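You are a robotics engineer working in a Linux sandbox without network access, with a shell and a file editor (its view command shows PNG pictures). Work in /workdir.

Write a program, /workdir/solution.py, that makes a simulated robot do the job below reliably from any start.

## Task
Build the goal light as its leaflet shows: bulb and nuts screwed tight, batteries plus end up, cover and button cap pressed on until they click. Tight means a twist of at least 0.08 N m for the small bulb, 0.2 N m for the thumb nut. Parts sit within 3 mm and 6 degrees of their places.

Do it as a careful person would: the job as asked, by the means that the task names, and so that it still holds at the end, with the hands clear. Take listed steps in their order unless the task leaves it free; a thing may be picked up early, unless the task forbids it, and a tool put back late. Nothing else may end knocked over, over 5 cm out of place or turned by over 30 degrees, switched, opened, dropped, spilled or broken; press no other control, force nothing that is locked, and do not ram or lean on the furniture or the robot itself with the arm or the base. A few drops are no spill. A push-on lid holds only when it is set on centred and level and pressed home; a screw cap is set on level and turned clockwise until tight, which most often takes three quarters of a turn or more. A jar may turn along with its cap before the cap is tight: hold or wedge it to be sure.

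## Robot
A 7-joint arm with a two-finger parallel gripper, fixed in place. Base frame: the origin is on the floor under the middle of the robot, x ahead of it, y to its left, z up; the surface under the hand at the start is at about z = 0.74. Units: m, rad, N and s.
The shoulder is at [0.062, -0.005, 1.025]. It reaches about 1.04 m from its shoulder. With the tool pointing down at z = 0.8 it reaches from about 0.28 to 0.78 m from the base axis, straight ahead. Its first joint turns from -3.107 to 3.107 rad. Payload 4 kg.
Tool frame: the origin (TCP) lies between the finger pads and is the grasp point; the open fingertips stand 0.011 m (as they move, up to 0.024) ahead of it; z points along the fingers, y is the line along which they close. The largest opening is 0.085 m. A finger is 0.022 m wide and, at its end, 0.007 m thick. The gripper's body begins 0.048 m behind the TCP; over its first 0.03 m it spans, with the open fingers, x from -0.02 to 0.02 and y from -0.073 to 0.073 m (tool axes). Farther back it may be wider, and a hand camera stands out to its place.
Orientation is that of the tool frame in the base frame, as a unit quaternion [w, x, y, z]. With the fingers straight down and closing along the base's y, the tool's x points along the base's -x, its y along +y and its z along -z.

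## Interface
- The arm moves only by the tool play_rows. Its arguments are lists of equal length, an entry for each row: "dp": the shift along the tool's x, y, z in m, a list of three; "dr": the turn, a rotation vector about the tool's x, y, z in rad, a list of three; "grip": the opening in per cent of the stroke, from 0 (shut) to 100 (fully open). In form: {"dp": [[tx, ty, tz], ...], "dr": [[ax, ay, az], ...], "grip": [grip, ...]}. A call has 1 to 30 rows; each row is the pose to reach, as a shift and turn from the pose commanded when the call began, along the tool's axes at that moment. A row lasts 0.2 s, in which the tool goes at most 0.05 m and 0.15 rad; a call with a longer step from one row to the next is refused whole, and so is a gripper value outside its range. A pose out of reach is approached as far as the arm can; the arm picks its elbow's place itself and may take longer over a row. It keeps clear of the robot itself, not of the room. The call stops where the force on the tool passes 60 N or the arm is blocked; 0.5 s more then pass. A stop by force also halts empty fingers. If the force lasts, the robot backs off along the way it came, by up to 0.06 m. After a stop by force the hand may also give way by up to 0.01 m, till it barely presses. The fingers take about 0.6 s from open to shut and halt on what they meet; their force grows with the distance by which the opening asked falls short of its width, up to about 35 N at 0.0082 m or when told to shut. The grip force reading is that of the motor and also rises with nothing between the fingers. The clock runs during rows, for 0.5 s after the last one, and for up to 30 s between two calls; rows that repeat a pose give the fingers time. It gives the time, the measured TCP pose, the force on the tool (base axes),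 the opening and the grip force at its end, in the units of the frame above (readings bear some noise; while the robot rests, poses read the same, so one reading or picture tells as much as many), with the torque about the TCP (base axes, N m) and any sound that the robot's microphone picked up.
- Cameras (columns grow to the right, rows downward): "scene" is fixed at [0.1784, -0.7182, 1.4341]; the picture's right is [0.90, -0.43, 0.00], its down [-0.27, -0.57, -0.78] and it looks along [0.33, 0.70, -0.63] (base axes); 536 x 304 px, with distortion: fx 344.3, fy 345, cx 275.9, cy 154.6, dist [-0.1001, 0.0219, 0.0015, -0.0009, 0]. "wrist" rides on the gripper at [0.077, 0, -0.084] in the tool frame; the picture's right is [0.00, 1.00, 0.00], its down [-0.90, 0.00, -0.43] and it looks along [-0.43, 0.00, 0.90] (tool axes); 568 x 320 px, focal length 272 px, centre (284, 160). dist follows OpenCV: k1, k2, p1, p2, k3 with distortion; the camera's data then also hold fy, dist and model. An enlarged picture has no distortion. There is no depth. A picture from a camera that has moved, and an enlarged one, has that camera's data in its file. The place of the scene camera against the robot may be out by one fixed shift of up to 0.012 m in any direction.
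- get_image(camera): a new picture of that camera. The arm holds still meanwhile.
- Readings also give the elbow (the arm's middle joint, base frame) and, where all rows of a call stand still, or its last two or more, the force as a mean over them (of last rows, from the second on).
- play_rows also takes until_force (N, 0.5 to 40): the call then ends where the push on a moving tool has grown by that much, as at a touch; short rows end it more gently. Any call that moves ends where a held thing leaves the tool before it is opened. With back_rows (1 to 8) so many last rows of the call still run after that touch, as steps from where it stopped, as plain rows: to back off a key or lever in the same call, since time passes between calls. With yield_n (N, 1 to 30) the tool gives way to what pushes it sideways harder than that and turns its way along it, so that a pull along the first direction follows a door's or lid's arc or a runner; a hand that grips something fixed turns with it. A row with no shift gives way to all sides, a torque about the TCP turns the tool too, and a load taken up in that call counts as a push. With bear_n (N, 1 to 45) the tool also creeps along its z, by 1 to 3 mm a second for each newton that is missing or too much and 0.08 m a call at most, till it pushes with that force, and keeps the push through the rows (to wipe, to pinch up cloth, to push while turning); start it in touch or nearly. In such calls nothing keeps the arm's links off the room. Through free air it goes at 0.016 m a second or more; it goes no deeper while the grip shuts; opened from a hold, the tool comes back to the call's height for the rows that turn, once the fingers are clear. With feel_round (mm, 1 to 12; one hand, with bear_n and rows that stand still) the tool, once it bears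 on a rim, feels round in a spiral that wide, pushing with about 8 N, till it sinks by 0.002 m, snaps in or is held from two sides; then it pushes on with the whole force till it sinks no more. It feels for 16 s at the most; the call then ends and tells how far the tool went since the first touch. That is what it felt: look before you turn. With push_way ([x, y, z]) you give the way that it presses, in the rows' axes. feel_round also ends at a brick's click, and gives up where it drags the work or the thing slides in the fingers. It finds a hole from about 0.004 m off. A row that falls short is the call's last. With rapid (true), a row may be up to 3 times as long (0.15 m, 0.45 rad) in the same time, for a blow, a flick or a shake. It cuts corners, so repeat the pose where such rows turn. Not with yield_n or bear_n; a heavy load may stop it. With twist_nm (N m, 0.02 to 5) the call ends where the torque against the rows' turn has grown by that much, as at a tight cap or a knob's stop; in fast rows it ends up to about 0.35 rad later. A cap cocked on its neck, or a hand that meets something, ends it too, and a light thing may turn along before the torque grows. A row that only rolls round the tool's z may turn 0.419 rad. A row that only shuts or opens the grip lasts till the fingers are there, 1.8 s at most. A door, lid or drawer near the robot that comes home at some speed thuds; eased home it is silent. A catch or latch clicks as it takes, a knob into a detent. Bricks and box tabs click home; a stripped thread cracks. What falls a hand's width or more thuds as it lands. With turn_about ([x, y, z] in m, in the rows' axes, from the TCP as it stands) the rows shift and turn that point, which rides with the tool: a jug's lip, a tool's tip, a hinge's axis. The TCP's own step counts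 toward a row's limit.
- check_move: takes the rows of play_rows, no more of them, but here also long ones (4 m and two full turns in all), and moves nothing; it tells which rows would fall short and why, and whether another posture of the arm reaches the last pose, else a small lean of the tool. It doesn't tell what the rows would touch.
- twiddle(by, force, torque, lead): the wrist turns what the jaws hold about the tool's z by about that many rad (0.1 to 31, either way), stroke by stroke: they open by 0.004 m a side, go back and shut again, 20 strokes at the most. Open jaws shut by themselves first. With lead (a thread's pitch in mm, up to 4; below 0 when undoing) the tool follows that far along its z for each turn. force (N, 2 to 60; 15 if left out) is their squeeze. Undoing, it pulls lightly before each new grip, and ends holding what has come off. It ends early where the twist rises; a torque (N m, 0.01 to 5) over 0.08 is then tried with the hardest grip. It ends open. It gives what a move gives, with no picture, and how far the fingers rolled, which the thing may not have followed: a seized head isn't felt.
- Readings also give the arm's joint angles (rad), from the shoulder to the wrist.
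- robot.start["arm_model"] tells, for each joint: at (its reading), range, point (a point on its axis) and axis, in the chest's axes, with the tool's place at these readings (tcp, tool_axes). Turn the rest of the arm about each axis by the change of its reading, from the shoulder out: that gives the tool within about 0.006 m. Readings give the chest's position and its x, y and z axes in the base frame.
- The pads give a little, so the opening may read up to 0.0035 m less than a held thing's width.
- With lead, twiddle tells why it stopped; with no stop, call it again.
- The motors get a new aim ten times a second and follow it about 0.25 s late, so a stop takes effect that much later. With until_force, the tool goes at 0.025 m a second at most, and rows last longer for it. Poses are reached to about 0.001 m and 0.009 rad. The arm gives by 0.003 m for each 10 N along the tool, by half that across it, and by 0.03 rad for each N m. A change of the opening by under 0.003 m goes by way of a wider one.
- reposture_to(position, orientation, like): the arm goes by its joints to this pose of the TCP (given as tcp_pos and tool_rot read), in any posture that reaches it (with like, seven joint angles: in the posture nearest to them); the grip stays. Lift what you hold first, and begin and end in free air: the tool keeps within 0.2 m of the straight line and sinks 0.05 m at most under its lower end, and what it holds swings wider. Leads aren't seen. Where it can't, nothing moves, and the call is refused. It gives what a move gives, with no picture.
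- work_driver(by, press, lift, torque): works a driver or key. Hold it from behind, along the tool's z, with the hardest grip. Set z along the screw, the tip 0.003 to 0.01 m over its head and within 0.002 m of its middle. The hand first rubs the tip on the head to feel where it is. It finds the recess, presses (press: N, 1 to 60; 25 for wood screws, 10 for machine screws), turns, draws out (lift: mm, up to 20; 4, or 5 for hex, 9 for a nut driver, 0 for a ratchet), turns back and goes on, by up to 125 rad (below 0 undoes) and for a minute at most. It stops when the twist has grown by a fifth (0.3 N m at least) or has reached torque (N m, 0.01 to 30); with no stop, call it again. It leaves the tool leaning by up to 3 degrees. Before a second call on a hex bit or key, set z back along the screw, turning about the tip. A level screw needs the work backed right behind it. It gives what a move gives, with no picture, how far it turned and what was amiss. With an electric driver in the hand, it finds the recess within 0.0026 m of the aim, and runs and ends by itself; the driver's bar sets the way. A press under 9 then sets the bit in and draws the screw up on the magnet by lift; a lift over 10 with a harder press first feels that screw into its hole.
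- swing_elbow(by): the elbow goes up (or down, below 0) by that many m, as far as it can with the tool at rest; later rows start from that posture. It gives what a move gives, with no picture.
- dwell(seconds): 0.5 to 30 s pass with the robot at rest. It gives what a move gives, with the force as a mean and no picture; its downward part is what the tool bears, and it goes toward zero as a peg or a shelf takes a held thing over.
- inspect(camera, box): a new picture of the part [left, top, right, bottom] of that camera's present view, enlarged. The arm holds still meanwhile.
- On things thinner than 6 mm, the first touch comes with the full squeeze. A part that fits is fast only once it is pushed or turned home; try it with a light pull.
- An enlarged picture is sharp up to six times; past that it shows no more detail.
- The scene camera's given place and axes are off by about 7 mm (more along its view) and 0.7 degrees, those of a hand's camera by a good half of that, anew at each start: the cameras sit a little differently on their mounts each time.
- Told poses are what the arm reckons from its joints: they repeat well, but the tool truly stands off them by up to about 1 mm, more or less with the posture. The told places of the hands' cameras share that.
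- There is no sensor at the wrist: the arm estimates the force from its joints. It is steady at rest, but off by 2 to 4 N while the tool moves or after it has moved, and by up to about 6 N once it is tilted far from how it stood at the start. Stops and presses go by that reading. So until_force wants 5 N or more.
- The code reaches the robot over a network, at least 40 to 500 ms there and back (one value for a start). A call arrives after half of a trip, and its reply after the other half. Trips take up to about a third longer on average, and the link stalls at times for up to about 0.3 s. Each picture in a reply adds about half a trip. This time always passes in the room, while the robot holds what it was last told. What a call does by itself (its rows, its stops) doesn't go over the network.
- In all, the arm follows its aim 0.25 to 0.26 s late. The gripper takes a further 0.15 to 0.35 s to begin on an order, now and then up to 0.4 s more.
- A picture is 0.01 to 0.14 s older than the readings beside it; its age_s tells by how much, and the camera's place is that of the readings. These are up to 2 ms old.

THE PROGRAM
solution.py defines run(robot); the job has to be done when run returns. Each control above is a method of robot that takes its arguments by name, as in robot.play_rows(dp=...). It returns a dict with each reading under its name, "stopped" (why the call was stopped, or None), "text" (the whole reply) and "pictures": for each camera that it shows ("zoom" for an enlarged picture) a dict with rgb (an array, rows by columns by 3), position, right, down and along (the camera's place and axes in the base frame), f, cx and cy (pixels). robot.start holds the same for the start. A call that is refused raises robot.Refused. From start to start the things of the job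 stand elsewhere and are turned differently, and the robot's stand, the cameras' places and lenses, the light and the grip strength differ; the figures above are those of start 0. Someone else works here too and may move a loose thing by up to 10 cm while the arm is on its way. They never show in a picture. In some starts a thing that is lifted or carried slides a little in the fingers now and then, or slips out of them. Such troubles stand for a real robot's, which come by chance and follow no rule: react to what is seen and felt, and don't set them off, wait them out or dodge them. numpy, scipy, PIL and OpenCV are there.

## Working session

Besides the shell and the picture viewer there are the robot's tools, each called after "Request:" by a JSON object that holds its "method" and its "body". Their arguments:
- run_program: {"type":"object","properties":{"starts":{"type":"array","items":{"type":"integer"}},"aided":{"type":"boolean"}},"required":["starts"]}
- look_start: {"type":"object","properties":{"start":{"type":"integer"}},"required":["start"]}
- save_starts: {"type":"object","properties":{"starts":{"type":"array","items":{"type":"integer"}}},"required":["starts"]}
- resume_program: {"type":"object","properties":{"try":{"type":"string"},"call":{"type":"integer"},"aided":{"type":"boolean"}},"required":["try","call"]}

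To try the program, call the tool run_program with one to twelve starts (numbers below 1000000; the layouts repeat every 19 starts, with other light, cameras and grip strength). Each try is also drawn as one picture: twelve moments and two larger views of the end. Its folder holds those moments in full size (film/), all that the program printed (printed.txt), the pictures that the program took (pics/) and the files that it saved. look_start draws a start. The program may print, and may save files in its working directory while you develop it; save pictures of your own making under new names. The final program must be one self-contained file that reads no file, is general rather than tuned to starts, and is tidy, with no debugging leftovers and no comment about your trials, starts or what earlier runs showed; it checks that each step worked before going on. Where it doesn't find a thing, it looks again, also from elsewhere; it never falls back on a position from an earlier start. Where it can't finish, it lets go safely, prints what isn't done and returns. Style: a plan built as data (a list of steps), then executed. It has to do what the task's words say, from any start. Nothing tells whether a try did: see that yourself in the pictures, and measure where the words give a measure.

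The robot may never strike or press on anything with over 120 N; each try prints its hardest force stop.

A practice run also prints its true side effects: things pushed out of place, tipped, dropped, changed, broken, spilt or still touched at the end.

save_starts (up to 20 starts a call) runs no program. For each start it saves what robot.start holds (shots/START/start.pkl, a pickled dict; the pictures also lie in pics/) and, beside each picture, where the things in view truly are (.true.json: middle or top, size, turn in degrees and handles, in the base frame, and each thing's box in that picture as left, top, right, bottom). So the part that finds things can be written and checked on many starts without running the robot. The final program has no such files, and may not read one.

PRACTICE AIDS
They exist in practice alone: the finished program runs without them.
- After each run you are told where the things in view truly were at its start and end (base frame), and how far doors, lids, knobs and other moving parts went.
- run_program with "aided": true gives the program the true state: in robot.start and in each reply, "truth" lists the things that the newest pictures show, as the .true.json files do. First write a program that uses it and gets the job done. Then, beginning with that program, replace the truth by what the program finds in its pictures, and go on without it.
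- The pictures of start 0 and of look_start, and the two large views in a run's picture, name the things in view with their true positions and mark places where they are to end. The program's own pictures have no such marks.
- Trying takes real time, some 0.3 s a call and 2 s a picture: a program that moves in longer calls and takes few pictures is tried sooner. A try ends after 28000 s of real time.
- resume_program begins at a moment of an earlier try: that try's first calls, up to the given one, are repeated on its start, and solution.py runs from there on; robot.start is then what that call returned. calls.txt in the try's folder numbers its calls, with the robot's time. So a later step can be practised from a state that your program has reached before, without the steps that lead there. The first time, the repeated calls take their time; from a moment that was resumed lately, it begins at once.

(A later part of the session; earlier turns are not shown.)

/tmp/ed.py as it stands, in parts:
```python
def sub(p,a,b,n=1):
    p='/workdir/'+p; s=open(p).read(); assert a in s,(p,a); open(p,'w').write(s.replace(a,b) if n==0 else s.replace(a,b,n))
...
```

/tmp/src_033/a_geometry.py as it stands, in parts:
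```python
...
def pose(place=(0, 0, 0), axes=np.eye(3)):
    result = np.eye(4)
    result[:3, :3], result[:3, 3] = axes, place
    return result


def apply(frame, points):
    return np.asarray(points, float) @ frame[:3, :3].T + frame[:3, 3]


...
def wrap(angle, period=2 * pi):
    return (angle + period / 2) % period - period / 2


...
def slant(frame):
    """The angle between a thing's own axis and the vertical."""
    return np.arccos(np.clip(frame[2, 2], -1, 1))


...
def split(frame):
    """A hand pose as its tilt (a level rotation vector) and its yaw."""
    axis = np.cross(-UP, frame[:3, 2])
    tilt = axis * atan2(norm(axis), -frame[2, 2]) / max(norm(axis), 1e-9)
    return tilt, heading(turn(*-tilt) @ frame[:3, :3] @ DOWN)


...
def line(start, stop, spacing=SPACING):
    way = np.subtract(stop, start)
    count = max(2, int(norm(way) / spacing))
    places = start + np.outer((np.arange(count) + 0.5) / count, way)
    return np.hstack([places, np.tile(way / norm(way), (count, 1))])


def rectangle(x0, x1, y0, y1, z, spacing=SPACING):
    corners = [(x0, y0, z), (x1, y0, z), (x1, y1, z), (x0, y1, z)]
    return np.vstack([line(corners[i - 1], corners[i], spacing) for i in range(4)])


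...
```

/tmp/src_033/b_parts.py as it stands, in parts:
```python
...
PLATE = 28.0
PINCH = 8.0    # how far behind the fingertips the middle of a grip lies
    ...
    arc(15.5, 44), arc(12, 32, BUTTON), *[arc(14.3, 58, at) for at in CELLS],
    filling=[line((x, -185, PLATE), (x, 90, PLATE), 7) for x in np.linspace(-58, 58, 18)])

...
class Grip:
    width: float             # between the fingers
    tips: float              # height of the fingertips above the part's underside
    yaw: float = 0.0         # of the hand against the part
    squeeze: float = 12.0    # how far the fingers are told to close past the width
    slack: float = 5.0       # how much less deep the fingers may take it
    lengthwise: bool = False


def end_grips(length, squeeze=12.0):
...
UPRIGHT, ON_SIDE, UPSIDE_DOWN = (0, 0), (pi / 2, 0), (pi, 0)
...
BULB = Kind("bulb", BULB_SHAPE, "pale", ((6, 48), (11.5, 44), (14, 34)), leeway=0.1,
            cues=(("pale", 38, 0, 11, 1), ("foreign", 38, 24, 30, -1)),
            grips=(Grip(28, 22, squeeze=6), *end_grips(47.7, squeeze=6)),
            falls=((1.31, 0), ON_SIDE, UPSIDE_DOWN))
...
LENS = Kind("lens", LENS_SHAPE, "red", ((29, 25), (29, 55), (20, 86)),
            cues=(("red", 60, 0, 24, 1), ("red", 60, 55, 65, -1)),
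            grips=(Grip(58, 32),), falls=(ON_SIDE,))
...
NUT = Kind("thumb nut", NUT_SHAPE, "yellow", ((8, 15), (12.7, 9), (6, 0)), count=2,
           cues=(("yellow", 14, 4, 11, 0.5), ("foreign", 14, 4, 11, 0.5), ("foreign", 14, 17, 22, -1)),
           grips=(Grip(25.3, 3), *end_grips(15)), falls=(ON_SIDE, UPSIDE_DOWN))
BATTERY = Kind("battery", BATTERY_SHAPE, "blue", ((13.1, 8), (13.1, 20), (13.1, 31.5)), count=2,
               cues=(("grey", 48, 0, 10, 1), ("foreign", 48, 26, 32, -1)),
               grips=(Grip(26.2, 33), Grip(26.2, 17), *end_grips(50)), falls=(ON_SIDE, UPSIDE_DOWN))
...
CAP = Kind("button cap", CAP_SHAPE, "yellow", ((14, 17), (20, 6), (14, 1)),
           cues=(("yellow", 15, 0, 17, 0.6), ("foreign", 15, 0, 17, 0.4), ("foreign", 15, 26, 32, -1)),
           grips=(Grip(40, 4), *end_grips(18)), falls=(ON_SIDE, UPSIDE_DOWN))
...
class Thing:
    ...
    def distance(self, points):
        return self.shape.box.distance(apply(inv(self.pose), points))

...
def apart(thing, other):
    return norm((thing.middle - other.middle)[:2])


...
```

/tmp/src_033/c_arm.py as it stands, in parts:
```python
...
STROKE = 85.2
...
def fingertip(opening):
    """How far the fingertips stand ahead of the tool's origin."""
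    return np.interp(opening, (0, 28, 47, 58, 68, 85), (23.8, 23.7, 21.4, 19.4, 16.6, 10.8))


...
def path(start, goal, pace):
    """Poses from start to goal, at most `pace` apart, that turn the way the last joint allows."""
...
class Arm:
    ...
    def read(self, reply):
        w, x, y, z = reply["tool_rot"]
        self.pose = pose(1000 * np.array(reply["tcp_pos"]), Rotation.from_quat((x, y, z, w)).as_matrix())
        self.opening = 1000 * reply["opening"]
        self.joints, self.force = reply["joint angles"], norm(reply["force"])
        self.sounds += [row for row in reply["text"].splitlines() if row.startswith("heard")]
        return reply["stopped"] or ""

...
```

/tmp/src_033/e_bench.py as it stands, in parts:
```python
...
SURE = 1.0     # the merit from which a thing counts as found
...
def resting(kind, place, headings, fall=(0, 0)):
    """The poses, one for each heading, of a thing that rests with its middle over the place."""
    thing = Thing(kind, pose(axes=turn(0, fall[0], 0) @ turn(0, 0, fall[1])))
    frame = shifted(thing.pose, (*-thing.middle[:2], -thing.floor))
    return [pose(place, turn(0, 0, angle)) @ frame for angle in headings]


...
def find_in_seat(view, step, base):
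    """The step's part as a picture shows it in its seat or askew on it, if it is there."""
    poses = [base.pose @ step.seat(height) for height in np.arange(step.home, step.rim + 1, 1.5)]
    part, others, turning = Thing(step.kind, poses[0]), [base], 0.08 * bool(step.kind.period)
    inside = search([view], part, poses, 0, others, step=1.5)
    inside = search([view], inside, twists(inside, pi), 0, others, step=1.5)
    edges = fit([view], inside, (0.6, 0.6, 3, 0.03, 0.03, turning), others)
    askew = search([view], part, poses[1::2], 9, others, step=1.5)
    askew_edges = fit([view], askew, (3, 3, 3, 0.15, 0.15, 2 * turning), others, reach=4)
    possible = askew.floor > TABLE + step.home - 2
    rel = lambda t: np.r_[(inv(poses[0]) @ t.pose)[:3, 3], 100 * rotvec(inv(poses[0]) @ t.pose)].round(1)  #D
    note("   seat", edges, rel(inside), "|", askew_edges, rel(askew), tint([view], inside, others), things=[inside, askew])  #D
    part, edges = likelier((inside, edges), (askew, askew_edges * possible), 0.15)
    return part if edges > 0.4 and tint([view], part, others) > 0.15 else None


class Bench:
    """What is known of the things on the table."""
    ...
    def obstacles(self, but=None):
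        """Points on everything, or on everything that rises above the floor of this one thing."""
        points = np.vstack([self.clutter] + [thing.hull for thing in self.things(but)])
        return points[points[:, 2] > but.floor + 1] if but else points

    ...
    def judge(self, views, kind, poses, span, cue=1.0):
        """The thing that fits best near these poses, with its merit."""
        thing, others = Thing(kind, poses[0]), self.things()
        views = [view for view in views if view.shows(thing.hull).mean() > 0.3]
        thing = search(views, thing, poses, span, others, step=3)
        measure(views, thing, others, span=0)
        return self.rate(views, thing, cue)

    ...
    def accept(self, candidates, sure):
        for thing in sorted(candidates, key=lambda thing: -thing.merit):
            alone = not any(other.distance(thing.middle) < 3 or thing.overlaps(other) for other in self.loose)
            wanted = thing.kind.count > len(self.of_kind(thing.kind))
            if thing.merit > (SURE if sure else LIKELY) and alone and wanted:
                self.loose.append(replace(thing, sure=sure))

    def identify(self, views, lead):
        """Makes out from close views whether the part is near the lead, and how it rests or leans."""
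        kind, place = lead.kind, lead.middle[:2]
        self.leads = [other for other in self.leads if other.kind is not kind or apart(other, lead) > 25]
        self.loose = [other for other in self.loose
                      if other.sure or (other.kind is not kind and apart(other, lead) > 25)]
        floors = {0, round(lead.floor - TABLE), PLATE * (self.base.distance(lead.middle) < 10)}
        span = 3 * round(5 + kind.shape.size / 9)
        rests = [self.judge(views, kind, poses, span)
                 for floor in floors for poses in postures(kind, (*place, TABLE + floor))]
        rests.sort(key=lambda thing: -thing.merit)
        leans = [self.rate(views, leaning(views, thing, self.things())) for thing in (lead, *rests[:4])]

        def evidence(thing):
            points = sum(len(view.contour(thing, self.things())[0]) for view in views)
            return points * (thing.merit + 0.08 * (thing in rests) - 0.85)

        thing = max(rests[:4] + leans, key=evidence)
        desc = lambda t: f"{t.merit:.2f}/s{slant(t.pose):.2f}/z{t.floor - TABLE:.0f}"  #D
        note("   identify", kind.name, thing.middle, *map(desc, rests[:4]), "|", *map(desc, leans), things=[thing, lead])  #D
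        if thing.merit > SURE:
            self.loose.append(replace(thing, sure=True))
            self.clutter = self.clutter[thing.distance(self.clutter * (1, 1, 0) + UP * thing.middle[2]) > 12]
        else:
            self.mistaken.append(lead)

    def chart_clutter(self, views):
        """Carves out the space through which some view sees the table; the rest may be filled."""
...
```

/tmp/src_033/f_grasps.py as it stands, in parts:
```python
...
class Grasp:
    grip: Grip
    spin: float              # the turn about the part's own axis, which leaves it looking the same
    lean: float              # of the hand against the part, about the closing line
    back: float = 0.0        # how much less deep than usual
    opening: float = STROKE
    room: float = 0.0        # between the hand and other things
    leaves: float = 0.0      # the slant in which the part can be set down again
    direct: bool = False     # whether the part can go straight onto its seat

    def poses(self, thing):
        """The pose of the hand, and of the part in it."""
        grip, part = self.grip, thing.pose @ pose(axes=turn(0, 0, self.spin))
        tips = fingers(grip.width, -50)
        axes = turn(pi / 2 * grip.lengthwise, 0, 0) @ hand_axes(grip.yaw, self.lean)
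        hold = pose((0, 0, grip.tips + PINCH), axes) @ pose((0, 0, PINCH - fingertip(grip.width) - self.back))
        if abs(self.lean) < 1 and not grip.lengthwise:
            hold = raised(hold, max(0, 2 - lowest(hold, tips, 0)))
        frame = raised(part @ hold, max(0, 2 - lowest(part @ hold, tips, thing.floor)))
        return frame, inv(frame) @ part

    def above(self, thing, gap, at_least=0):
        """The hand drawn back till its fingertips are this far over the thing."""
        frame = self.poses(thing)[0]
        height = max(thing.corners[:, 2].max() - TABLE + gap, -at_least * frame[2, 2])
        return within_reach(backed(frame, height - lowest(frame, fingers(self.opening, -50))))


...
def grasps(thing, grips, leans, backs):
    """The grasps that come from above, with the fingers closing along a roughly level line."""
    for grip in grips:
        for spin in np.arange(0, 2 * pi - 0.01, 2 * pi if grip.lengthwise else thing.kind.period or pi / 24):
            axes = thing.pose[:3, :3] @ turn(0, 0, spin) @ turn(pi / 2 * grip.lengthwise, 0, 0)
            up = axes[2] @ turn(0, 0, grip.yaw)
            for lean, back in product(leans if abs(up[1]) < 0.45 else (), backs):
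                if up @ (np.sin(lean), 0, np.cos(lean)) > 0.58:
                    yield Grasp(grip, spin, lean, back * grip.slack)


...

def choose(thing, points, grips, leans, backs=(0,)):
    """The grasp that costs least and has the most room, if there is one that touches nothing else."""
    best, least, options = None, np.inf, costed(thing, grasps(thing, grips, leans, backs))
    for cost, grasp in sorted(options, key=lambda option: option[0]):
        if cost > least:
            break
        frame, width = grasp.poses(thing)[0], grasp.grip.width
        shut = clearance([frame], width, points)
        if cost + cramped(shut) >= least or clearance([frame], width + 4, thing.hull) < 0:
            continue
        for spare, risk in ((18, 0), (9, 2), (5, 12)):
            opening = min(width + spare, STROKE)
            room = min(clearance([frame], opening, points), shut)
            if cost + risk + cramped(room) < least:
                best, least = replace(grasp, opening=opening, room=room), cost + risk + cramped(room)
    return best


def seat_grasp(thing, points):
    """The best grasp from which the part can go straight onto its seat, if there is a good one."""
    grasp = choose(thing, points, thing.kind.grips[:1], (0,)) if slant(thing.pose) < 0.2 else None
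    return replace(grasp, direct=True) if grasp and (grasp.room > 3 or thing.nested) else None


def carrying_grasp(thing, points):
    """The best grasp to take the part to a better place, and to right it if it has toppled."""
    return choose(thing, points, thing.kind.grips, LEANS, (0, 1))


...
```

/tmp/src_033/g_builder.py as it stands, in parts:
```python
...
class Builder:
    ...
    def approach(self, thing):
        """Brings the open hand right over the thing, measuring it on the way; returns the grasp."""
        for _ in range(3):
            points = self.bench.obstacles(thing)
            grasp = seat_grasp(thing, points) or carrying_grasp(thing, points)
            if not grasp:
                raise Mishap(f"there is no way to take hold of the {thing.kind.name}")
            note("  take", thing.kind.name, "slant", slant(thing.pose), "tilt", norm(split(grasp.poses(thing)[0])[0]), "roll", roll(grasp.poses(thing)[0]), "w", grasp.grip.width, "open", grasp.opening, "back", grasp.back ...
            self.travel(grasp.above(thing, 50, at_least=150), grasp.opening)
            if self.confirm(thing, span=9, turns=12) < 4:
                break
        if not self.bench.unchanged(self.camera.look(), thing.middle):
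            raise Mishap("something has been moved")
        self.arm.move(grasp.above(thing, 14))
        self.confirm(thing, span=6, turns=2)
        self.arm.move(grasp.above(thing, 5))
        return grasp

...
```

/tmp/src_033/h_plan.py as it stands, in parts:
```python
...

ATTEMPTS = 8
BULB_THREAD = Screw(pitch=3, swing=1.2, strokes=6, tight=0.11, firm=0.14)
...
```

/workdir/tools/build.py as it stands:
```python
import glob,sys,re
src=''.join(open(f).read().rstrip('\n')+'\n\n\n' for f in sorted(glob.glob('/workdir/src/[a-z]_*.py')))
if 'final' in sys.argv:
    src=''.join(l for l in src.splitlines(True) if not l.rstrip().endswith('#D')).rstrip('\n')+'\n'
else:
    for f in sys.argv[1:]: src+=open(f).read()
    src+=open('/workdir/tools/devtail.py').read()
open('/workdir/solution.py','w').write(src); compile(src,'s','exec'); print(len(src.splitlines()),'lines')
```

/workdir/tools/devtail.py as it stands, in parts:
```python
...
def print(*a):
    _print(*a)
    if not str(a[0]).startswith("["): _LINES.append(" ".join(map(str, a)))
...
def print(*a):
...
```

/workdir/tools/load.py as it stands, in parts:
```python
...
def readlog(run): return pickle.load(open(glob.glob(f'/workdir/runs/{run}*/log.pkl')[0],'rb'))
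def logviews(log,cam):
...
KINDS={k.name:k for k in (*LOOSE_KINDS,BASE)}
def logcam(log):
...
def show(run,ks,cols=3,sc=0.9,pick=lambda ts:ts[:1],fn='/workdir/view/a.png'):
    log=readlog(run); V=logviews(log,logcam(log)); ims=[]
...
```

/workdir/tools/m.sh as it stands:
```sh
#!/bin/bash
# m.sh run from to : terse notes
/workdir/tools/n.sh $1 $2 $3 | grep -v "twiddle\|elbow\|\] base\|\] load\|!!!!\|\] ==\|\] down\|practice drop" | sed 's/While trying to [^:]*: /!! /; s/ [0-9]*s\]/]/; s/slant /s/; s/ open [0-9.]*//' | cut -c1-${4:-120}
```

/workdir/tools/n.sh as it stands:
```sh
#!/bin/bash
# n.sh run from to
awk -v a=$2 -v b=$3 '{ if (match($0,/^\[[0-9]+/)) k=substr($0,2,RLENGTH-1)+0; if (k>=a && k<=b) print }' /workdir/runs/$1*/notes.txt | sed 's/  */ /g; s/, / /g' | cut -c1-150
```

```bash
cd /workdir; tools/m.sh 033_start68 68 215 135; echo .....; tools/m.sh 033_start65 160 215 135;  for d in runs/033*; do echo -n "$d "; grep "\] *seat" $d/notes.txt | sed 's/, / /g; s/  */ /g' | sed -n 2,4p| awk '{printf "S%s t%s | ",$4,$10}' | tr -d '[]'; grep -c crack $d/notes.txt; done
```

```text
[70] confirm reflector [561.87 290.82] 0.81 1.35
[73] confirm reflector [560.06 283.65] 0.01 9.89
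!! no reflector is where one was expected.
[93] found n cap:1.43 cover:1.41 rest:1.41 b nut:1.37 lens:1.37 b nut:1.36 ttery:1.20 ttery:1.20 guard:1.09 ector:1.23?
[102] identify reflector [616.63 372.71 768.0] 1.39/s0.00/z0 1.11/s0.00/z0 0.92/s3.14/z0 0.84/s3.14/z0 | 1.39/s0.00/z0 1.39/s0.00/z0 1.
[102] take reflector s0.0 tilt 0.0 roll 0.42 w 47 back 0.0 room 19.43 leaves 0 
[105] confirm reflector [616.3 372.57] 0.84 0.43
[108] confirm reflector [616.03 372.77] 0.82 0.37
[111] closed 35.3 [0.27 -0.37 -0.2]
!! the fingers did not close on the reflector.
[131] found rest:1.49 n cap:1.42 cover:1.41 b nut:1.35 b nut:1.35 lens:1.31 ttery:1.23 ttery:1.21 guard:1.17 ector:1.23?
[141] identify reflector [621.06 369.69 768.0] 1.39/s0.00/z0 1.12/s0.00/z0 0.94/s3.14/z0 0.92/s3.14/z0 | 1.39/s0.00/z0 1.39/s0.00/z0 1.
[141] take reflector s0.0 tilt 0.0 roll 0.43 w 47 back 0.0 room 18.78 leaves 0 
[144] confirm reflector [621.12 369.51] 0.83 0.33
[147] confirm reflector [621.25 369.4] 0.82 0.17
[150] closed 35.3 [0.35 0.2 -0.1]
!! the fingers did not close on the reflector.
[171] found rest:1.46 n cap:1.45 cover:1.42 lens:1.36 b nut:1.36 b nut:1.33 ttery:1.19 ttery:1.16 guard:1.13 ector:1.28?
[180] identify reflector [626.62 366.72 768.0] 1.40/s0.00/z0 1.12/s0.00/z0 0.84/s3.14/z0 0.82/s3.14/z0 | 1.40/s0.00/z0 1.40/s0.00/z0 1.
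[180] take reflector s0.0 tilt 0.0 roll 0.44 w 47 back 0.0 room 14.04 leaves 0 
[183] confirm reflector [626.46 366.63] 0.84 0.21
[186] confirm reflector [626.13 365.68] 0.82 1.06
[189] closed 46.9 [0.47 -0.38 -0.2]
[195] put down [594.69 347.98 739.86] 0.0 739.81
[195] take reflector s0.0 tilt 0.0 roll 1.38 w 47 back 0.0 room 30.33 leaves 0 direct
[198] confirm reflector [595.19 348.27] 0.8 0.6
[201] confirm reflector [595.35 348.02] 0.77 0.73
[204] closed 46.9 [0.05 -0.32 0.9]
.....
[166] seat 0.62 [0.4 0.1 -0.5 -0.4 -0.2 -0.9] | 0.62 [0.4 0.1 -0.5 -0.5 -0.2 -0.9] 0.8500000238418579
[166] take thumb nut s0.0 tilt 0.0 roll 1.45 w 25.3 back 0.0 room 13.82 leaves 0 direct
[169] confirm thumb nut [679.81 72.39] 0.75 1.54
[172] confirm thumb nut [680.34 75.49] 0.8 3.15
[175] closed 13.2 [0.36 0.11 0.49]
!! the fingers did not close on the thumb nut.
[194] found n cap:1.52 rest:1.47 cover:1.38 b nut:1.30 ttery:1.20 ttery:1.07 b nut:1.35?
[203] identify thumb nut [694.8 164.89 747.5] 1.43/s0.00/z0 0.97/s3.14/z0 0.90/s1.57/z0 0.88/s1.57/z0 | 1.43/s0.02/z0 1.43/s0.02/z0 1.1
[203] take thumb nut s0.0 tilt 0.0 roll 2.23 w 25.3 back 0.0 room 16.51 leaves 0 direct
[206] confirm thumb nut [694.32 164.61] 0.8 0.59
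[209] confirm thumb nut [694.54 164.68] 0.8 0.24
[212] closed 25.2 [0.46 0.12 -0.01]
runs/033_start62 S0.74 t0.2 | S0.89 t0.0 | S0.62 t-0.4 | 0
runs/033_start63 S0.78 t-12.7 | S0.76 t-12.8 | S0.73 t0.1 | 0
runs/033_start64 S0.77 t0.3 | S0.89 t-0.0 | S0.62 t-0.2 | 0
runs/033_start65 S0.75 t0.2 | S0.88 t-0.0 | S0.62 t-0.9 | 0
runs/033_start66 S0.77 t-0.2 | S0.89 t0.0 | S0.62 t-0.7 | 0
runs/033_start67 S0.76 t1.5 | S0.88 t-0.0 | S0.6 t-0.7 | 0
runs/033_start68 S0.74 t-1.7 | S0.89 t0.0 | S0.65 t-0.1 | 0
runs/033_start69 S0.74 t-1.4 | S0.9 t0.0 | S0.64 t-0.8 | 0
runs/033_start70 S0.73 t-11.3 | S0.76 t-11.0 | S0.74 t-0.1 | 0
runs/033_start71 S0.77 t0.5 | S0.88 t-0.0 | S0.62 t-0.7 | 0
runs/033_start72 S0.74 t-0.7 | S0.88 t-0.0 | S0.63 t-0.5 | 0
```

```bash
cd /workdir; grep -h -A3 "grips=(Grip(47" /tmp/src_0*/b_parts.py | cut -c1-140; cat > /tmp/s.py <<'E'
from load import *
show('033_start66',[60,68,71,132,135,208,274,278,650],cols=3,sc=0.95)
log=readlog('033_start66')
for k in (72,73,136,137,173,174,209,210,275,276,277):
    n,kw,o=log[k]; print(k,n,np.array(o['tcp_pos'])*1e3,o['opening'],o['force'],(o['stopped'] or '')[:60])
E
tools/py /tmp/s.py
```

```text
                 grips=(Grip(47, 10, 1.5 * pi), *[Grip(47, 2, k * pi / 4) for k in range(8)]))
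LENS = Kind("lens", LENS_SHAPE, "red", ((29, 25), (29, 55), (20, 86)),
            cues=(("red", 60, 0, 24, 1), ("red", 60, 55, 65, -1)),
            grips=(Grip(58, 32),))
--
                 grips=(Grip(47, 10, 1.5 * pi), *[Grip(47, 2, k * pi / 4) for k in range(8)]),
                 falls=((pi / 2, -pi / 2),))
LENS = Kind("lens", LENS_SHAPE, "red", ((29, 25), (29, 55), (20, 86)),
            cues=(("red", 60, 0, 24, 1), ("red", 60, 55, 65, -1)),
--
                 grips=(Grip(47, 10, 1.5 * pi), *[Grip(47, 2, k * pi / 4) for k in range(8)]),
                 falls=((pi / 2, -pi / 2),))
LENS = Kind("lens", LENS_SHAPE, "red", ((29, 25), (29, 55), (20, 86)),
            cues=(("red", 60, 0, 24, 1), ("red", 60, 55, 65, -1)),
--
                 grips=(Grip(47, 10, 1.5 * pi), *[Grip(47, 2, k * pi / 8) for k in range(16)],
                        Grip(47, 22), Grip(47, 22, pi)),
                 falls=((pi / 2, -pi / 2), (2.06, pi / 2), UPSIDE_DOWN))
LENS = Kind("lens", LENS_SHAPE, "red", ((29, 25), (29, 55), (20, 86)),
--
                 grips=(Grip(47, 10, 1.5 * pi), *[Grip(47, 2, k * pi / 8) for k in range(16)],
                        Grip(47, 22), Grip(47, 22, pi)),
                 falls=((pi / 2, -pi / 2), (2.06, pi / 2), UPSIDE_DOWN))
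LENS = Kind("lens", LENS_SHAPE, "red", ((29, 25), (29, 55), (20, 86)),
--
                 grips=(Grip(47, 10, 1.5 * pi), *[Grip(47, 2, k * pi / 8) for k in range(16)],
                        Grip(47, 22), Grip(47, 22, pi)),
                 falls=((pi / 2, -pi / 2), (2.06, pi / 2), UPSIDE_DOWN))
LENS = Kind("lens", LENS_SHAPE, "red", ((29, 25), (29, 55), (20, 86)),
--
                 grips=(Grip(47, 10, 1.5 * pi), *[Grip(47, 2, k * pi / 8) for k in range(16)],
                        Grip(47, 22), Grip(47, 22, pi)),
                 falls=((pi / 2, -pi / 2), (2.06, pi / 2), UPSIDE_DOWN))
LENS = Kind("lens", LENS_SHAPE, "red", ((29, 25), (29, 55), (20, 86)),
--
                 grips=(Grip(47, 10, 1.5 * pi), *[Grip(47, 2, k * pi / 8) for k in range(16)],
                        Grip(47, 22), Grip(47, 22, pi)),
                 falls=((pi / 2, -pi / 2), (2.06, pi / 2), UPSIDE_DOWN))
LENS = Kind("lens", LENS_SHAPE, "red", ((29, 25), (29, 55), (20, 86)),
72 play_rows [648.6  82.1 791.4] 0.0661 [-0.7, -1.8, 0.5] 
73 play_rows [648.9  82.1 785.9] 0.0661 [1.5, -0.8, 1.5] stopped in row 4: the force on the tool changed by as much a
136 play_rows [661.1  97.2 804.2] 0.0331 [2.0, -0.5, 2.2] 
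137 play_rows [658.   87.2 779.6] 0.0331 [2.7, -0.7, 2.1] stopped in row 7: the force on the tool changed by as much a
173 play_rows [644.9  82.2 792.3] 0.0661 [0.2, 1.2, 0.3] 
174 play_rows [646.6  81.7 786.7] 0.0661 [0.1, 0.8, 2.0] stopped in row 4: the force on the tool changed by as much a
209 play_rows [648.5  83.  791. ] 0.0661 [-0.3, 0.8, -0.3] 
210 play_rows [648.7  82.8 785.9] 0.0661 [-1.1, 0.6, 0.0] stopped in row 4: the force on the tool changed by as much a
275 play_rows [644.4  80.7 796.4] 0.0562 [1.6, 1.8, -1.1] 
276 play_rows [648.   82.  772.2] 0.0562 [2.0, 2.9, 0.9] 
277 play_rows [647.1  82.  772.4] 0.0483 [1.1, 1.3, 0.7] 
```

View /workdir/view/a.png

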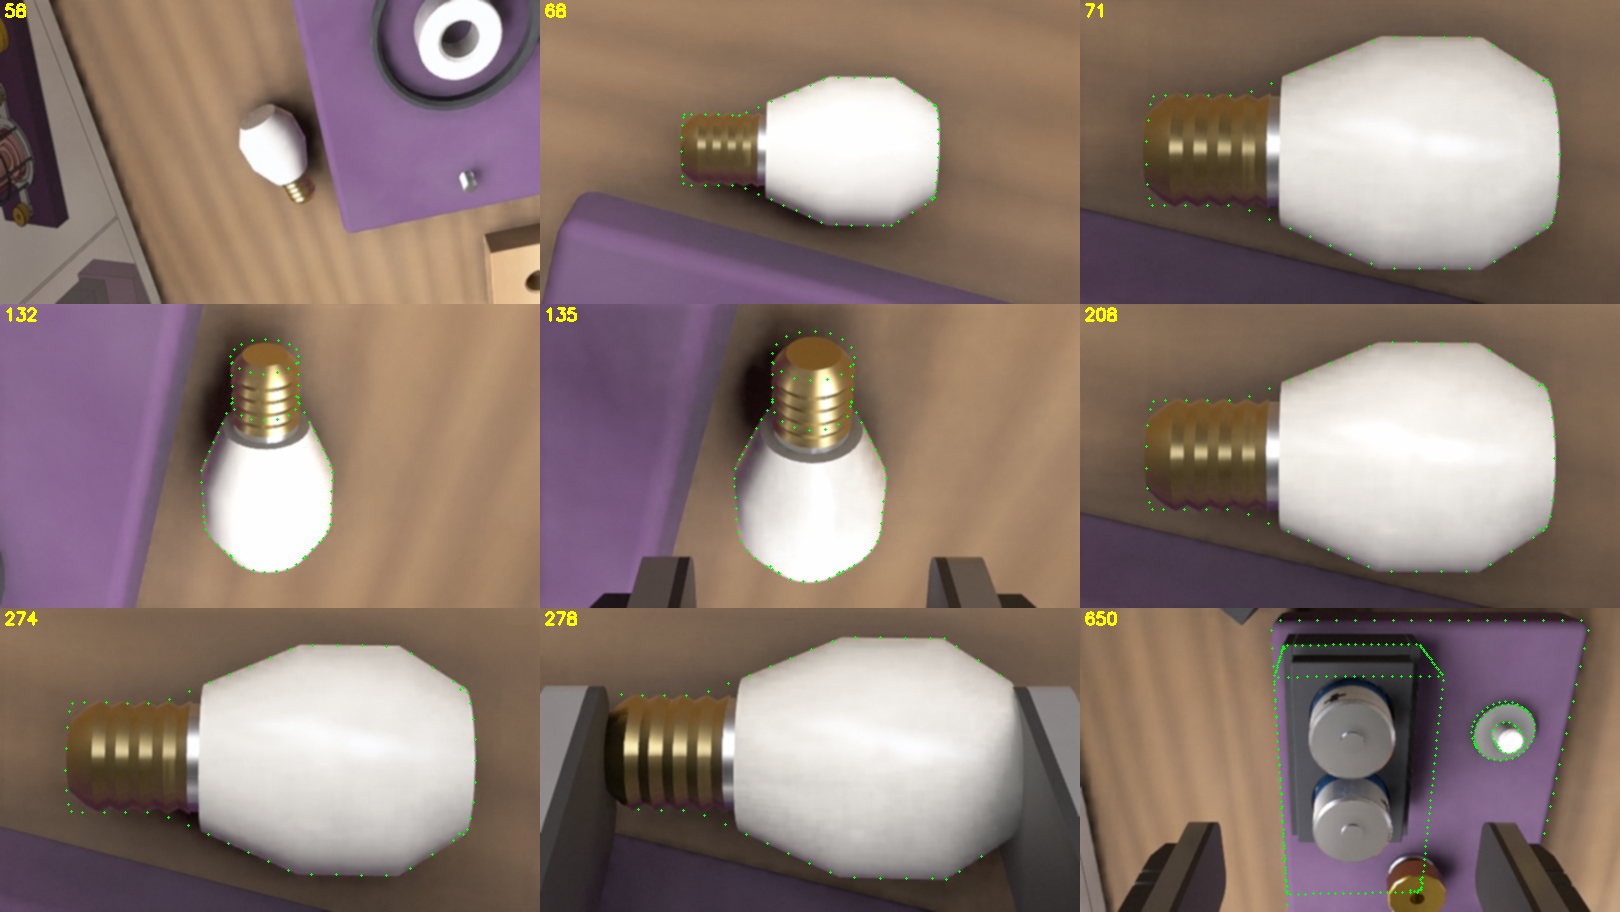

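```bash
cd /workdir; cat > /tmp/t.py <<'E'
from load import *
import re,os
rows=[]
for f in sorted(glob.glob('/workdir/runs/0[123]*')):
    if not os.path.exists(f+'/log.pkl') or not os.path.exists(f+'/notes.txt'): continue
    lines=open(f+'/notes.txt').read().splitlines(); log=None; last=None
    for n,l in enumerate(lines):
        if ' take ' in l: last=l
        if ' closed ' in l and last and 'take reflector' in last:
            log=log or pickle.load(open(f+'/log.pkl','rb')); k=int(re.match(r'\[(\d+)',l).group(1))
            tr=[ts for i,w,ts in log[0][1].get('trace',[]) if w=='confirm' and i<k]
            if not tr: continue
            P=tr[-1][0][1]; o=log[k-1][2]; w,x,y,z=o['tool_rot']; T=pose(1e3*np.array(o['tcp_pos']),Rotation.from_quat((x,y,z,w)).as_matrix())
            R=inv(P)@T; cl=R[:3,1]; ang=np.degrees(atan2(cl[1],cl[0])); lean=np.arccos(-R[2,2])
            seat=[m for m in lines[n:n+16] if '] ' in m and ' seat ' in m]
            tw=seat[0].split('|')[0].split(',')[-1] if seat and 'direct' in last else ''
            rows.append((abs(wrap(ang,180)),f[14:],f'closing {ang:.0f} lean {lean:.2f} slant {slant(P):.2f} tip z {apply(R,(0,0,21.4))[2]:.0f} from {o["opening"]*1e3:.0f} closed',l.split('closed')[1].split()[0],'direct'*('direct' in last),tw))
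for r in sorted(rows):
    if not r[4]: print(*r[1:])
print([ (r[3],r[5].strip(' ]')) for r in rows if r[4]])
E
tools/py /tmp/t.py
```

```text
019_start0 closing 0 lean 0.00 slant 0.00 tip z 9 from 65 closed 46.8  
033_start64 closing -180 lean 0.00 slant 0.00 tip z 2 from 65 closed 46.7  
020_start6 closing -0 lean 0.00 slant 0.00 tip z 10 from 65 closed 46.8  
027_start45 closing 180 lean 0.30 slant 0.00 tip z 5 from 65 closed 46.9  
020_start8 closing 0 lean 0.00 slant 0.00 tip z 10 from 65 closed 46.8  
020_start5 closing 0 lean 0.00 slant 0.00 tip z 10 from 65 closed 46.7  
025_start40 closing 0 lean 1.00 slant 1.57 tip z 6 from 65 closed 45.3  
019_start2 closing -0 lean 0.00 slant 0.00 tip z 10 from 57 closed 46.7  
028_start46 closing 0 lean 2.10 slant 2.06 tip z 14 from 65 closed 46.8  
023_start38 closing 0 lean 1.60 slant 1.57 tip z 18 from 65 closed 45.2  
020_start5 closing -0 lean 0.00 slant 0.00 tip z 10 from 65 closed 35.2  
020_start5 closing -0 lean 0.00 slant 0.00 tip z 10 from 65 closed 35.2  
020_start1 closing -0 lean 0.00 slant 0.00 tip z 10 from 65 closed 46.7  
033_start64 closing -180 lean 0.20 slant 0.00 tip z 4 from 65 closed 48.1  
023_start38 closing -0 lean 0.90 slant 1.57 tip z 11 from 65 closed 46.7  
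019_start3 closing 0 lean 0.00 slant 0.00 tip z 10 from 65 closed 46.8  
020_start7 closing 0 lean 0.00 slant 0.00 tip z 10 from 65 closed 46.8  
028_start46 closing -157 lean 1.30 slant 2.06 tip z 6 from 65 closed 46.4  
019_start2 closing -135 lean 0.50 slant 0.00 tip z 7 from 65 closed 45.5  
020_start7 closing 45 lean 0.00 slant 0.00 tip z 2 from 65 closed 45.6  
032_start60 closing -113 lean 0.50 slant 0.00 tip z 6 from 65 closed 46.4  
028_start47 closing 112 lean 1.20 slant 1.57 tip z 7 from 65 closed 46.4  
032_start59 closing -112 lean 0.40 slant 0.00 tip z 7 from 65 closed 46.4  
033_start68 closing -90 lean 0.00 slant 0.00 tip z 1 from 65 closed 46.9  
032_start60 closing -90 lean 0.40 slant 0.00 tip z 22 from 65 closed 34.8  
033_start68 closing -90 lean 0.00 slant 0.00 tip z 22 from 65 closed 35.3  
019_start3 closing -90 lean 0.40 slant 0.00 tip z 6 from 65 closed 46.8  
033_start68 closing -90 lean 0.00 slant 0.00 tip z 22 from 65 closed 35.3  
[('46.8', '0.5'), ('46.7', '1.3'), ('46.8', '-2.1'), ('46.7', '0.1'), ('46.8', '1.0'), ('46.7', '-0.8'), ('46.9', '0.0'), ('46.8', '0.5'), ('46.9', '0.3'), ('46.8', '0.4'), ('46.8', '0.9'), ('46.8', '0.0'), ('46.8', '-14.9'), ('46.8', '2.8'), ('46.7', ''), ('46.7', '-9.8'), ('46.7', '-0.8'), ('46.8', '-0.9'), ('46.8', ''), ('46.8', ''), ('46.7', ''), ('46.9', ''), ('46.7', '0.5'), ('46.8', '2.2'), ('46.9', ''), ('46.9', '-3.3'), ('46.8', '-112.7'), ('46.8', '-0.6'), ('46.8', '203.6'), ('46.8', '-0.3'), ('46.7', '0.9'), ('46.7', '-9.9'), ('46.8', '-0.2'), ('46.8', '-0.8'), ('46.8', '14.8'), ('46.7', '-0.5'), ('46.8', '-0.8'), ('45.5', '23.4'), ('46.7', '0.6'), ('46.7', '-11.7'), ('46.7', '0.1'), ('46.8', '-0.3'), ('46.7', '-0.4'), ('46.8', '-0.3'), ('46.6', '-0.5'), ('46.8', '0.1'), ('46.8', '1.4'), ('46.8', '-0.3'),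 ('46.7', '0.2'), ('46.7', '-12.7'), ('46.7', '0.1'), ('46.7', '0.3'), ('46.8', '0.2'), ('46.7', '-0.2'), ('46.7', '1.5'), ('46.9', '-1.7'), ('46.9', '-1.4'), ('46.9', '-11.3'), ('46.9', '-0.1'), ('46.8', '0.5'), ('46.8', '-0.7')]/tmp/t.py:14: RuntimeWarning: invalid value encountered in arccos
  R=inv(P)@T; cl=R[:3,1]; ang=np.degrees(atan2(cl[1],cl[0])); lean=np.arccos(-R[2,2])
```

```bash
cd /workdir; cat > /tmp/e.py <<'E'
from ed import *
sub('src/b_parts.py','''    lengthwise: bool = False
''','''    lengthwise: bool = False
    least_lean: float = 0.0  # against the part's axis, for both fingers to meet it
''')
sub('src/b_parts.py','''                        Grip(47, 22), Grip(47, 22, pi)),''','''                        *[Grip(47, 22, yaw, least_lean=2.65) for yaw in (0, pi)]),''')
sub('src/b_parts.py','''    filling=[line((x, -185, PLATE), (x, 90, PLATE), 7) for x in np.linspace(-58, 58, 18)])''',
'''    filling=[rectangle(-60, 60, -185, 90, PLATE - 1),
             *[line((x, -183, PLATE), (x, 88, PLATE), 7) for x in np.linspace(-58, 58, 18)]])''')
sub('src/f_grasps.py','''    opening: float = STROKE
''','''    aside: float = 0.0       # how far off the middle of the pads
    opening: float = STROKE
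''')
sub('src/f_grasps.py','''        hold = pose((0, 0, grip.tips + PINCH), axes) @ pose((0, 0, PINCH - fingertip(grip.width) - self.back))
''','''        behind = fingertip(grip.width) - PINCH + self.back
        hold = pose((0, 0, grip.tips + PINCH), axes) @ pose((self.aside, 0, -behind))
''')
sub('src/f_grasps.py','''                if up @ (np.sin(lean), 0, np.cos(lean)) > 0.58:''','''                if up @ (np.sin(lean), 0, np.cos(lean)) > 0.58 and abs(lean) >= grip.least_lean:''')
sub('src/f_grasps.py','''def choose(thing, points, grips, leans, backs=(0,)):''','''def choose(thing, points, grips, leans, backs=(0,), asides=(0,)):''')
sub('src/f_grasps.py','''    best, least, options = None, np.inf, costed(thing, grasps(thing, grips, leans, backs))
''','''    options = [(cost + abs(aside), replace(grasp, aside=aside))
               for cost, grasp in costed(thing, grasps(thing, grips, leans, backs)) for aside in asides]
    best, least = None, np.inf
''')
sub('src/f_grasps.py','LEANS, (0, 1))','LEANS, (0, 1), (0, -4.5, 4.5))')
sub('src/e_bench.py','return part if edges > 0.4 and tint','return part if edges > 0.5 and tint')
sub('src/e_bench.py','''        self.loose = [other for other in self.loose
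                      if other.sure or (other.kind is not kind and apart(other, lead) > 25)]
''','''        rivals = [other for other in self.loose
                  if not other.sure and other.kind is not kind and apart(other, lead) < 25]
        self.loose = [other for other in self.loose
                      if other.sure or (other.kind is not kind and other not in rivals)]
        rivals = [self.judge(views, rival.kind, [rival.pose], 9) for rival in rivals]
''')
sub('src/e_bench.py','''        if thing.merit > SURE:
            self.loose.append(replace(thing, sure=True))''','''        if thing.merit > max([SURE, *[rival.merit for rival in rivals]]):
            self.loose.append(replace(thing, sure=True))''')
sub('src/e_bench.py','''            self.mistaken.append(lead)
''','''            self.mistaken.append(lead)
            self.accept(rivals, sure=False)
''')
sub('src/h_plan.py','ATTEMPTS = 8','ATTEMPTS = 12')
sub('src/g_builder.py','"back", grasp.back,','"back", grasp.back, "aside", grasp.aside,')
E
tools/py /tmp/e.py; cat > /tmp/t.py <<'E'
from load import *
import time
log=readlog('033_start66'); cam=logcam(log); V=logviews(log,cam); tr=log[0][1]['trace']
def bench(k,drop):
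    found=[ts for i,w,ts in tr if w=='found' and i<=k][-1]
    things=[Thing(KINDS[n],p,sure=True) for n,p in found]
    b=Bench(); b.base=things[0]; b.loose=things[1:]; return b
for k in (65,101,129,166,202,268):
    b=bench(k,0); b.loose=[t for t in b.loose if t.kind is not BULB]
    t=Thing(BULB,[ts for i,w,ts in tr if w=='identify' and i==k][0][0][1])
    t0=time.time(); g=carrying_grasp(t,b.obstacles(t)); print(k,g and (g.grip.width,round(g.lean,2),g.back,g.aside,g.opening,round(g.room,1),g.leaves,norm(split(g.poses(t)[0])[0]).round(2)),round(time.time()-t0,1))
b=bench(238,0); b.loose[-1].sure=b.loose[-2].sure=False; print([(t.kind.name,t.sure) for t in b.loose[-2:]])
lead=Thing(BULB,[ts for i,w,ts in tr if w=='identify' and i==238][0][1][1])
b.identify([V[k] for k in V if 228<k<=238],lead); print([(t.kind.name,t.sure,round(t.merit,2)) for t in b.loose[-2:]])
# random parts lying against the base
rng=np.random.default_rng(0); b=bench(65,0); b.loose=[]
for kind,fall in ((BULB,(1.31,0)),(BULB,ON_SIDE),(BATTERY,ON_SIDE),(NUT,UPRIGHT),(NUT,ON_SIDE),(CAP,UPRIGHT),(LENS,ON_SIDE)):
    out=[]
    for n in range(8):
        side=rng.choice([-1,1]); y=rng.uniform(-170,80); h=rng.choice([-1,1])*pi/2+rng.normal(0,.25)
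        for x in np.arange(62,120,1.):
            t=Thing(kind,resting(kind,apply(b.base.pose,(side*x,y,0)),[h],fall)[0])
            if b.base.distance(t.hull).min()>0: break
        g=seat_grasp(t,b.obstacles(t)) or carrying_grasp(t,b.obstacles(t)); out.append(g and (round(float(g.room),1),g.aside))
    print(kind.name,fall,out)
E
tools/py /tmp/t.py
```

```text
65 (47.7, np.float64(-1.9), 0.0, 4.5, 65.7, np.float64(6.5), 1.31, np.float64(0.33)) 1.0
101 (47.7, np.float64(-1.9), 0.0, 4.5, 65.7, np.float64(5.5), 1.31, np.float64(0.33)) 1.0
129 (47.7, np.float64(-1.9), 0.0, 4.5, 65.7, np.float64(6.7), 1.31, np.float64(0.33)) 1.0
166 (47.7, np.float64(-1.9), 0.0, 4.5, 65.7, np.float64(7.0), 1.31, np.float64(0.33)) 0.9
202 (47.7, np.float64(-1.9), 0.0, 0, 65.7, np.float64(3.3), 1.31, np.float64(0.33)) 0.9
268 (47.7, np.float64(-2.0), 0.0, 4.5, 65.7, np.float64(5.1), 1.31, np.float64(0.31)) 1.0
[('battery', False), ('bulb', False)]
   identify bulb [620.08, -261.74, 769.35] 0.80/s0.00/z0 0.77/s1.57/z0 0.74/s1.31/z0 0.73/s1.31/z0 | 1.06/s0.27/z4 1.07/s0.24/z5 0.65/s1.78/z0 0.67/s1.55/z0 0.66/s1.56/z0
[('guard', True, 0.0), ('battery', False, np.float64(1.33))]
bulb (1.31, 0) [(4.4, 4.5), (6.1, -4.5), (4.0, 4.5), (3.2, 0), (2.6, -4.5), (6.3, 4.5), (5.1, -4.5), (6.2, -4.5)]
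bulb (1.5707963267948966, 0) [(3.4, -4.5), (4.2, 0), (3.6, 0), (4.0, 0), (4.5, -4.5), (0.6, 4.5), (3.8, 0), (2.6, -4.5)]
battery (1.5707963267948966, 0) [(4.9, -4.5), (3.5, -4.5), (6.9, 4.5), (5.8, 4.5), (3.5, 0), (3.5, 0), (3.7, 0), (5.6, 4.5)]
thumb nut (0, 0) [(5.2, -4.5), (6.0, -4.5), (3.4, 0), (6.3, -4.5), (3.0, 0), (6.0, -4.5), (4.0, 0), (3.1, 0)]
thumb nut (1.5707963267948966, 0) [(3.5, -4.5), (3.2, -4.5), (3.6, 4.5), (3.1, -4.5), (3.9, -4.5), (5.3, -4.5), (3.1, 4.5), (3.1, 4.5)]
button cap (0, 0) [(6.4, 0), (4.5, 0), (4.5, 0), (6.9, 0), (4.3, 0), (5.2, 0), (5.2, 0), (5.2, 0)]
lens (1.5707963267948966, 0) [(4.7, 0), None, (4.0, 0), (5.9, 0), (3.7, 0), (4.8, 0), (3.0, 4.5), (3.4, -4.5)]
```

```bash
cd /workdir; cat > /tmp/t.py <<'E'
from load import *
for run in ('033_start68','033_start66'):
    log=readlog(run); tr=log[0][1]['trace']; last=None
    for i,w,ts in tr:
        if w in('base','found'):
            p=ts[0][1][:2,3]
            if last is not None and norm(p-last)>1.2: print(run,i,w,p-last,p)
            last=p
E
tools/py /tmp/t.py; tools/n.sh 033_start68 204 330 | grep -v "twiddle 0.2\|elbow\|confirm" | cut -c1-110
```

```text
033_start68 67 base [-2.29  0.36] [517.97 136.  ]
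033_start68 171 found [-1.17 -0.36] [517.98 136.2 ]
033_start68 379 base [-0.69  2.  ] [515.02 139.37]
033_start68 431 base [ 1.73 -0.38] [515.33 139.06]
033_start66 503 base [-0.67  1.23] [568.98  35.86]
033_start66 509 base [-1.13  0.72] [567.85  36.58]
033_start66 537 base [-1.44 -1.23] [566.41  35.36]
033_start66 676 found [ 1.38 -0.28] [567.39  34.62]
[204 614s] closed 46.9 [0.05 -0.32 0.9]
[205 614s] load 0.6 [-0.0 -0.0 -0.1 0.7 -0.0] | 0.56 [-0.6 0.1 2.6 3.2 0.0] 46.9 
[208 622s] base 0.73 [-0.04 0.02] 17.5
[208 622s] load 0.51 [0.0 0.2 -0.0 0.0 -0.0] | 0.55 [0.4 0.1 -0.4 0.1 -0.0] 46.9 
[214 630s] base 0.65 [0.29 0.1] 20.95
[214 630s] load 0.62 [0.1 -0.1 -0.0 0.1 0.0] | 0.63 [-1.3 0.2 4.9 4.0 0.1] 46.9 
[220 642s] down 28.21 [0.67 -0.01] []
[223 645s] base 0.7 [-0.34 0.25] 18.5
[223 645s] seat 0.74 [0.3 1.2 0.3 1.0 0.1 -1.7] | 0.75 [0.3 1.2 0.4 1.0 0.1 -1.7] 0.7200000286102295
[223 645s] == set the lens
[223 645s] take lens slant 0.0 tilt 0.1 roll -0.02 w 58 open 76 back 0.0 room 40.0 leaves 0 
[232 662s] closed 58.1 [-0.44 0.65 0.06]
[233 662s] load 0.8 [-0.4 0.0 -0.0 -0.0 0.0] | 0.78 [-1.4 0.2 3.0 -3.4 -0.2] 58.1 
[236 666s] load 0.82 [0.0 -0.0 -0.8 0.0 -0.0] | 0.79 [-1.2 0.2 5.4 3.3 -0.1] 58.1 
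[238 673s] put down [558.12 402.57 741.11] 0.0 741.1
[238 673s] take lens slant 0.0 tilt 0.0 roll -0.03 w 58 open 76 back 0.0 room 30.96 leaves 0 direct
[247 687s] closed 57.0 [0.27 0.32 0.1]
[248 687s] load 0.81 [-0.5 0.1 -0.0 -0.0 0.0] | 0.8 [-1.9 0.4 2.5 -6.2 -0.4] 57.0 
[251 693s] base 0.72 [0.47 -0.13] 16.45
[251 693s] load 0.83 [0.2 0.1 -0.7 0.2 0.0] | 0.81 [0.2 0.1 2.3 9.7 0.1] 57.0 
[257 702s] base 0.76 [-0.25 -0.09] 17.83
[257 702s] load 0.86 [0.1 -0.0 -0.1 0.2 -0.0] | 0.86 [0.1 -0.0 0.4 0.8 -0.0] 57.0 
[263 712s] down 28.38 [-0.11 -0.15] []
[266 716s] base 0.74 [0.06 0.21] 23.78
[266 716s] seat 0.89 [0.6 0.1 1.7 -0.4 -0.6 0.0] | 0.89 [0.7 0.1 1.6 -0.4 -0.6 0.0] 0.6899999976158142
[266 716s] == set the guard
[266 716s] take guard slant 0.0 tilt 0.0 roll -0.77 w 24 open 42 back 0.0 room 40.0 leaves 0 direct
[275 731s] closed 24.1 [0.84 0.28 -0.31]
[276 731s] load 0.68 [-0.2 0.1 0.0 0.2 -0.1] | 0.68 [-0.2 0.1 0.1 0.6 -0.1] 24.1 
[279 738s] base 0.7 [-0.36 -0.21] 18.3
[279 738s] load 0.63 [0.0 -0.2 -0.2 0.1 0.1] | 0.63 [0.1 -0.2 -0.2 0.3 0.2] 24.1 
[283 748s] base 0.77 [-0.08 0.12] 17.61
[283 748s] load 0.65 [-0.0 0.1 -0.1 0.1 0.2] | 0.64 [-0.2 0.0 0.4 0.3 0.3] 24.1 
[289 760s] down 28.28 [0.14 -0.43] []
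[292 763s] base 0.67 [0.84 -0.21] 25.1
[292 763s] seat 0.65 [0.2 0.4 0.2 -0.6 -0.0 -0.1] | 0.66 [0.3 0.6 -0.5 -0.9 -0.1 -0.2] 0.8600000143051147
[292 763s] == screw on the first nut
[292 763s] take thumb nut slant 0.0 tilt 0.0 roll 0.04 w 25.3 open 43.3 back 0.0 room 28.78 leaves 0 direct
[301 779s] closed 25.9 [-0.19 -0.29 -0.11]
[302 779s] load 0.68 [-0.3 -0.1 0.0 0.2 0.0] | 0.71 [-0.2 -0.1 0.0 1.9 0.0] 25.9 
[305 788s] base 0.7 [0.07 -0.13] 22.27
[305 788s] load 0.71 [-0.0 0.0 -0.0 0.0 -0.0] | 0.73 [0.2 0.0 -0.1 1.8 -0.0] 25.9 
[311 796s] base 0.55 [0.07 0.04] 20.3
[311 796s] load 0.61 [-0.0 -0.0 0.1 0.0 0.0] | 0.62 [-1.2 -0.0 1.1 -4.6 -0.0] 25.9 
[314 801s] down 37.91 [0.2 -0.28] []
```

```bash
cd /workdir; cat dev/stress.py; python3 tools/build.py; cp -r src /tmp/src_034
```

```text
# ---- practice only: lets parts fall on purpose, to exercise the recovery
import random as _random
_DROP = dict(left=None, done=set(), step=None)
_FAR = 420
_take, _play, _install = Builder.take, Arm.play, Builder.install
def _take2(self, thing, grasp):
    _DROP["left"] = None
    _take(self, thing, grasp)
    if _DROP["step"] not in _DROP["done"] and (grasp.direct or _random.random() < 0.3):
        _DROP["left"] = _random.uniform(30, _FAR)
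def _play2(self, poses, grips=None, **options):
    if _DROP["left"] is None or options or (grips and grips[0] != self.grip):
        if grips and grips[0] != self.grip: _DROP["left"] = None
        return _play(self, poses, grips, **options)
    run = np.cumsum([norm((b - a)[:3, 3]) for a, b in zip([self.aim] + poses, poses)])
    if run[-1] < _DROP["left"]:
        _DROP["left"] -= run[-1]
        return _play(self, poses, grips)
    k, grip = int(np.searchsorted(run, _DROP["left"])), self.grip
    rows = (poses + [poses[-1]] * 4)[:k + 4]
    _DROP["left"] = None; _DROP["done"].add(_DROP["step"])
    _play(self, rows, [grip] * k + [self.opening + 7] * 4)
    note("  DROP at", self.pose[:3, 3], self.sounds)
    _play(self, [self.aim], [grip])
    return "practice drop"
def _install2(self, step):
    _DROP["step"] = step.name
    _install(self, step)
Builder.take, Arm.play, Builder.install = _take2, _play2, _install2
PLAN = [replace(s, screw=None, home=37.5) if s.kind is NUT else s for s in PLAN]
_plain_run = run
def run(robot):
    _random.seed(int(robot.start["pictures"]["scene"]["rgb"].sum()))
    _plain_run(robot)
1848 lines
```

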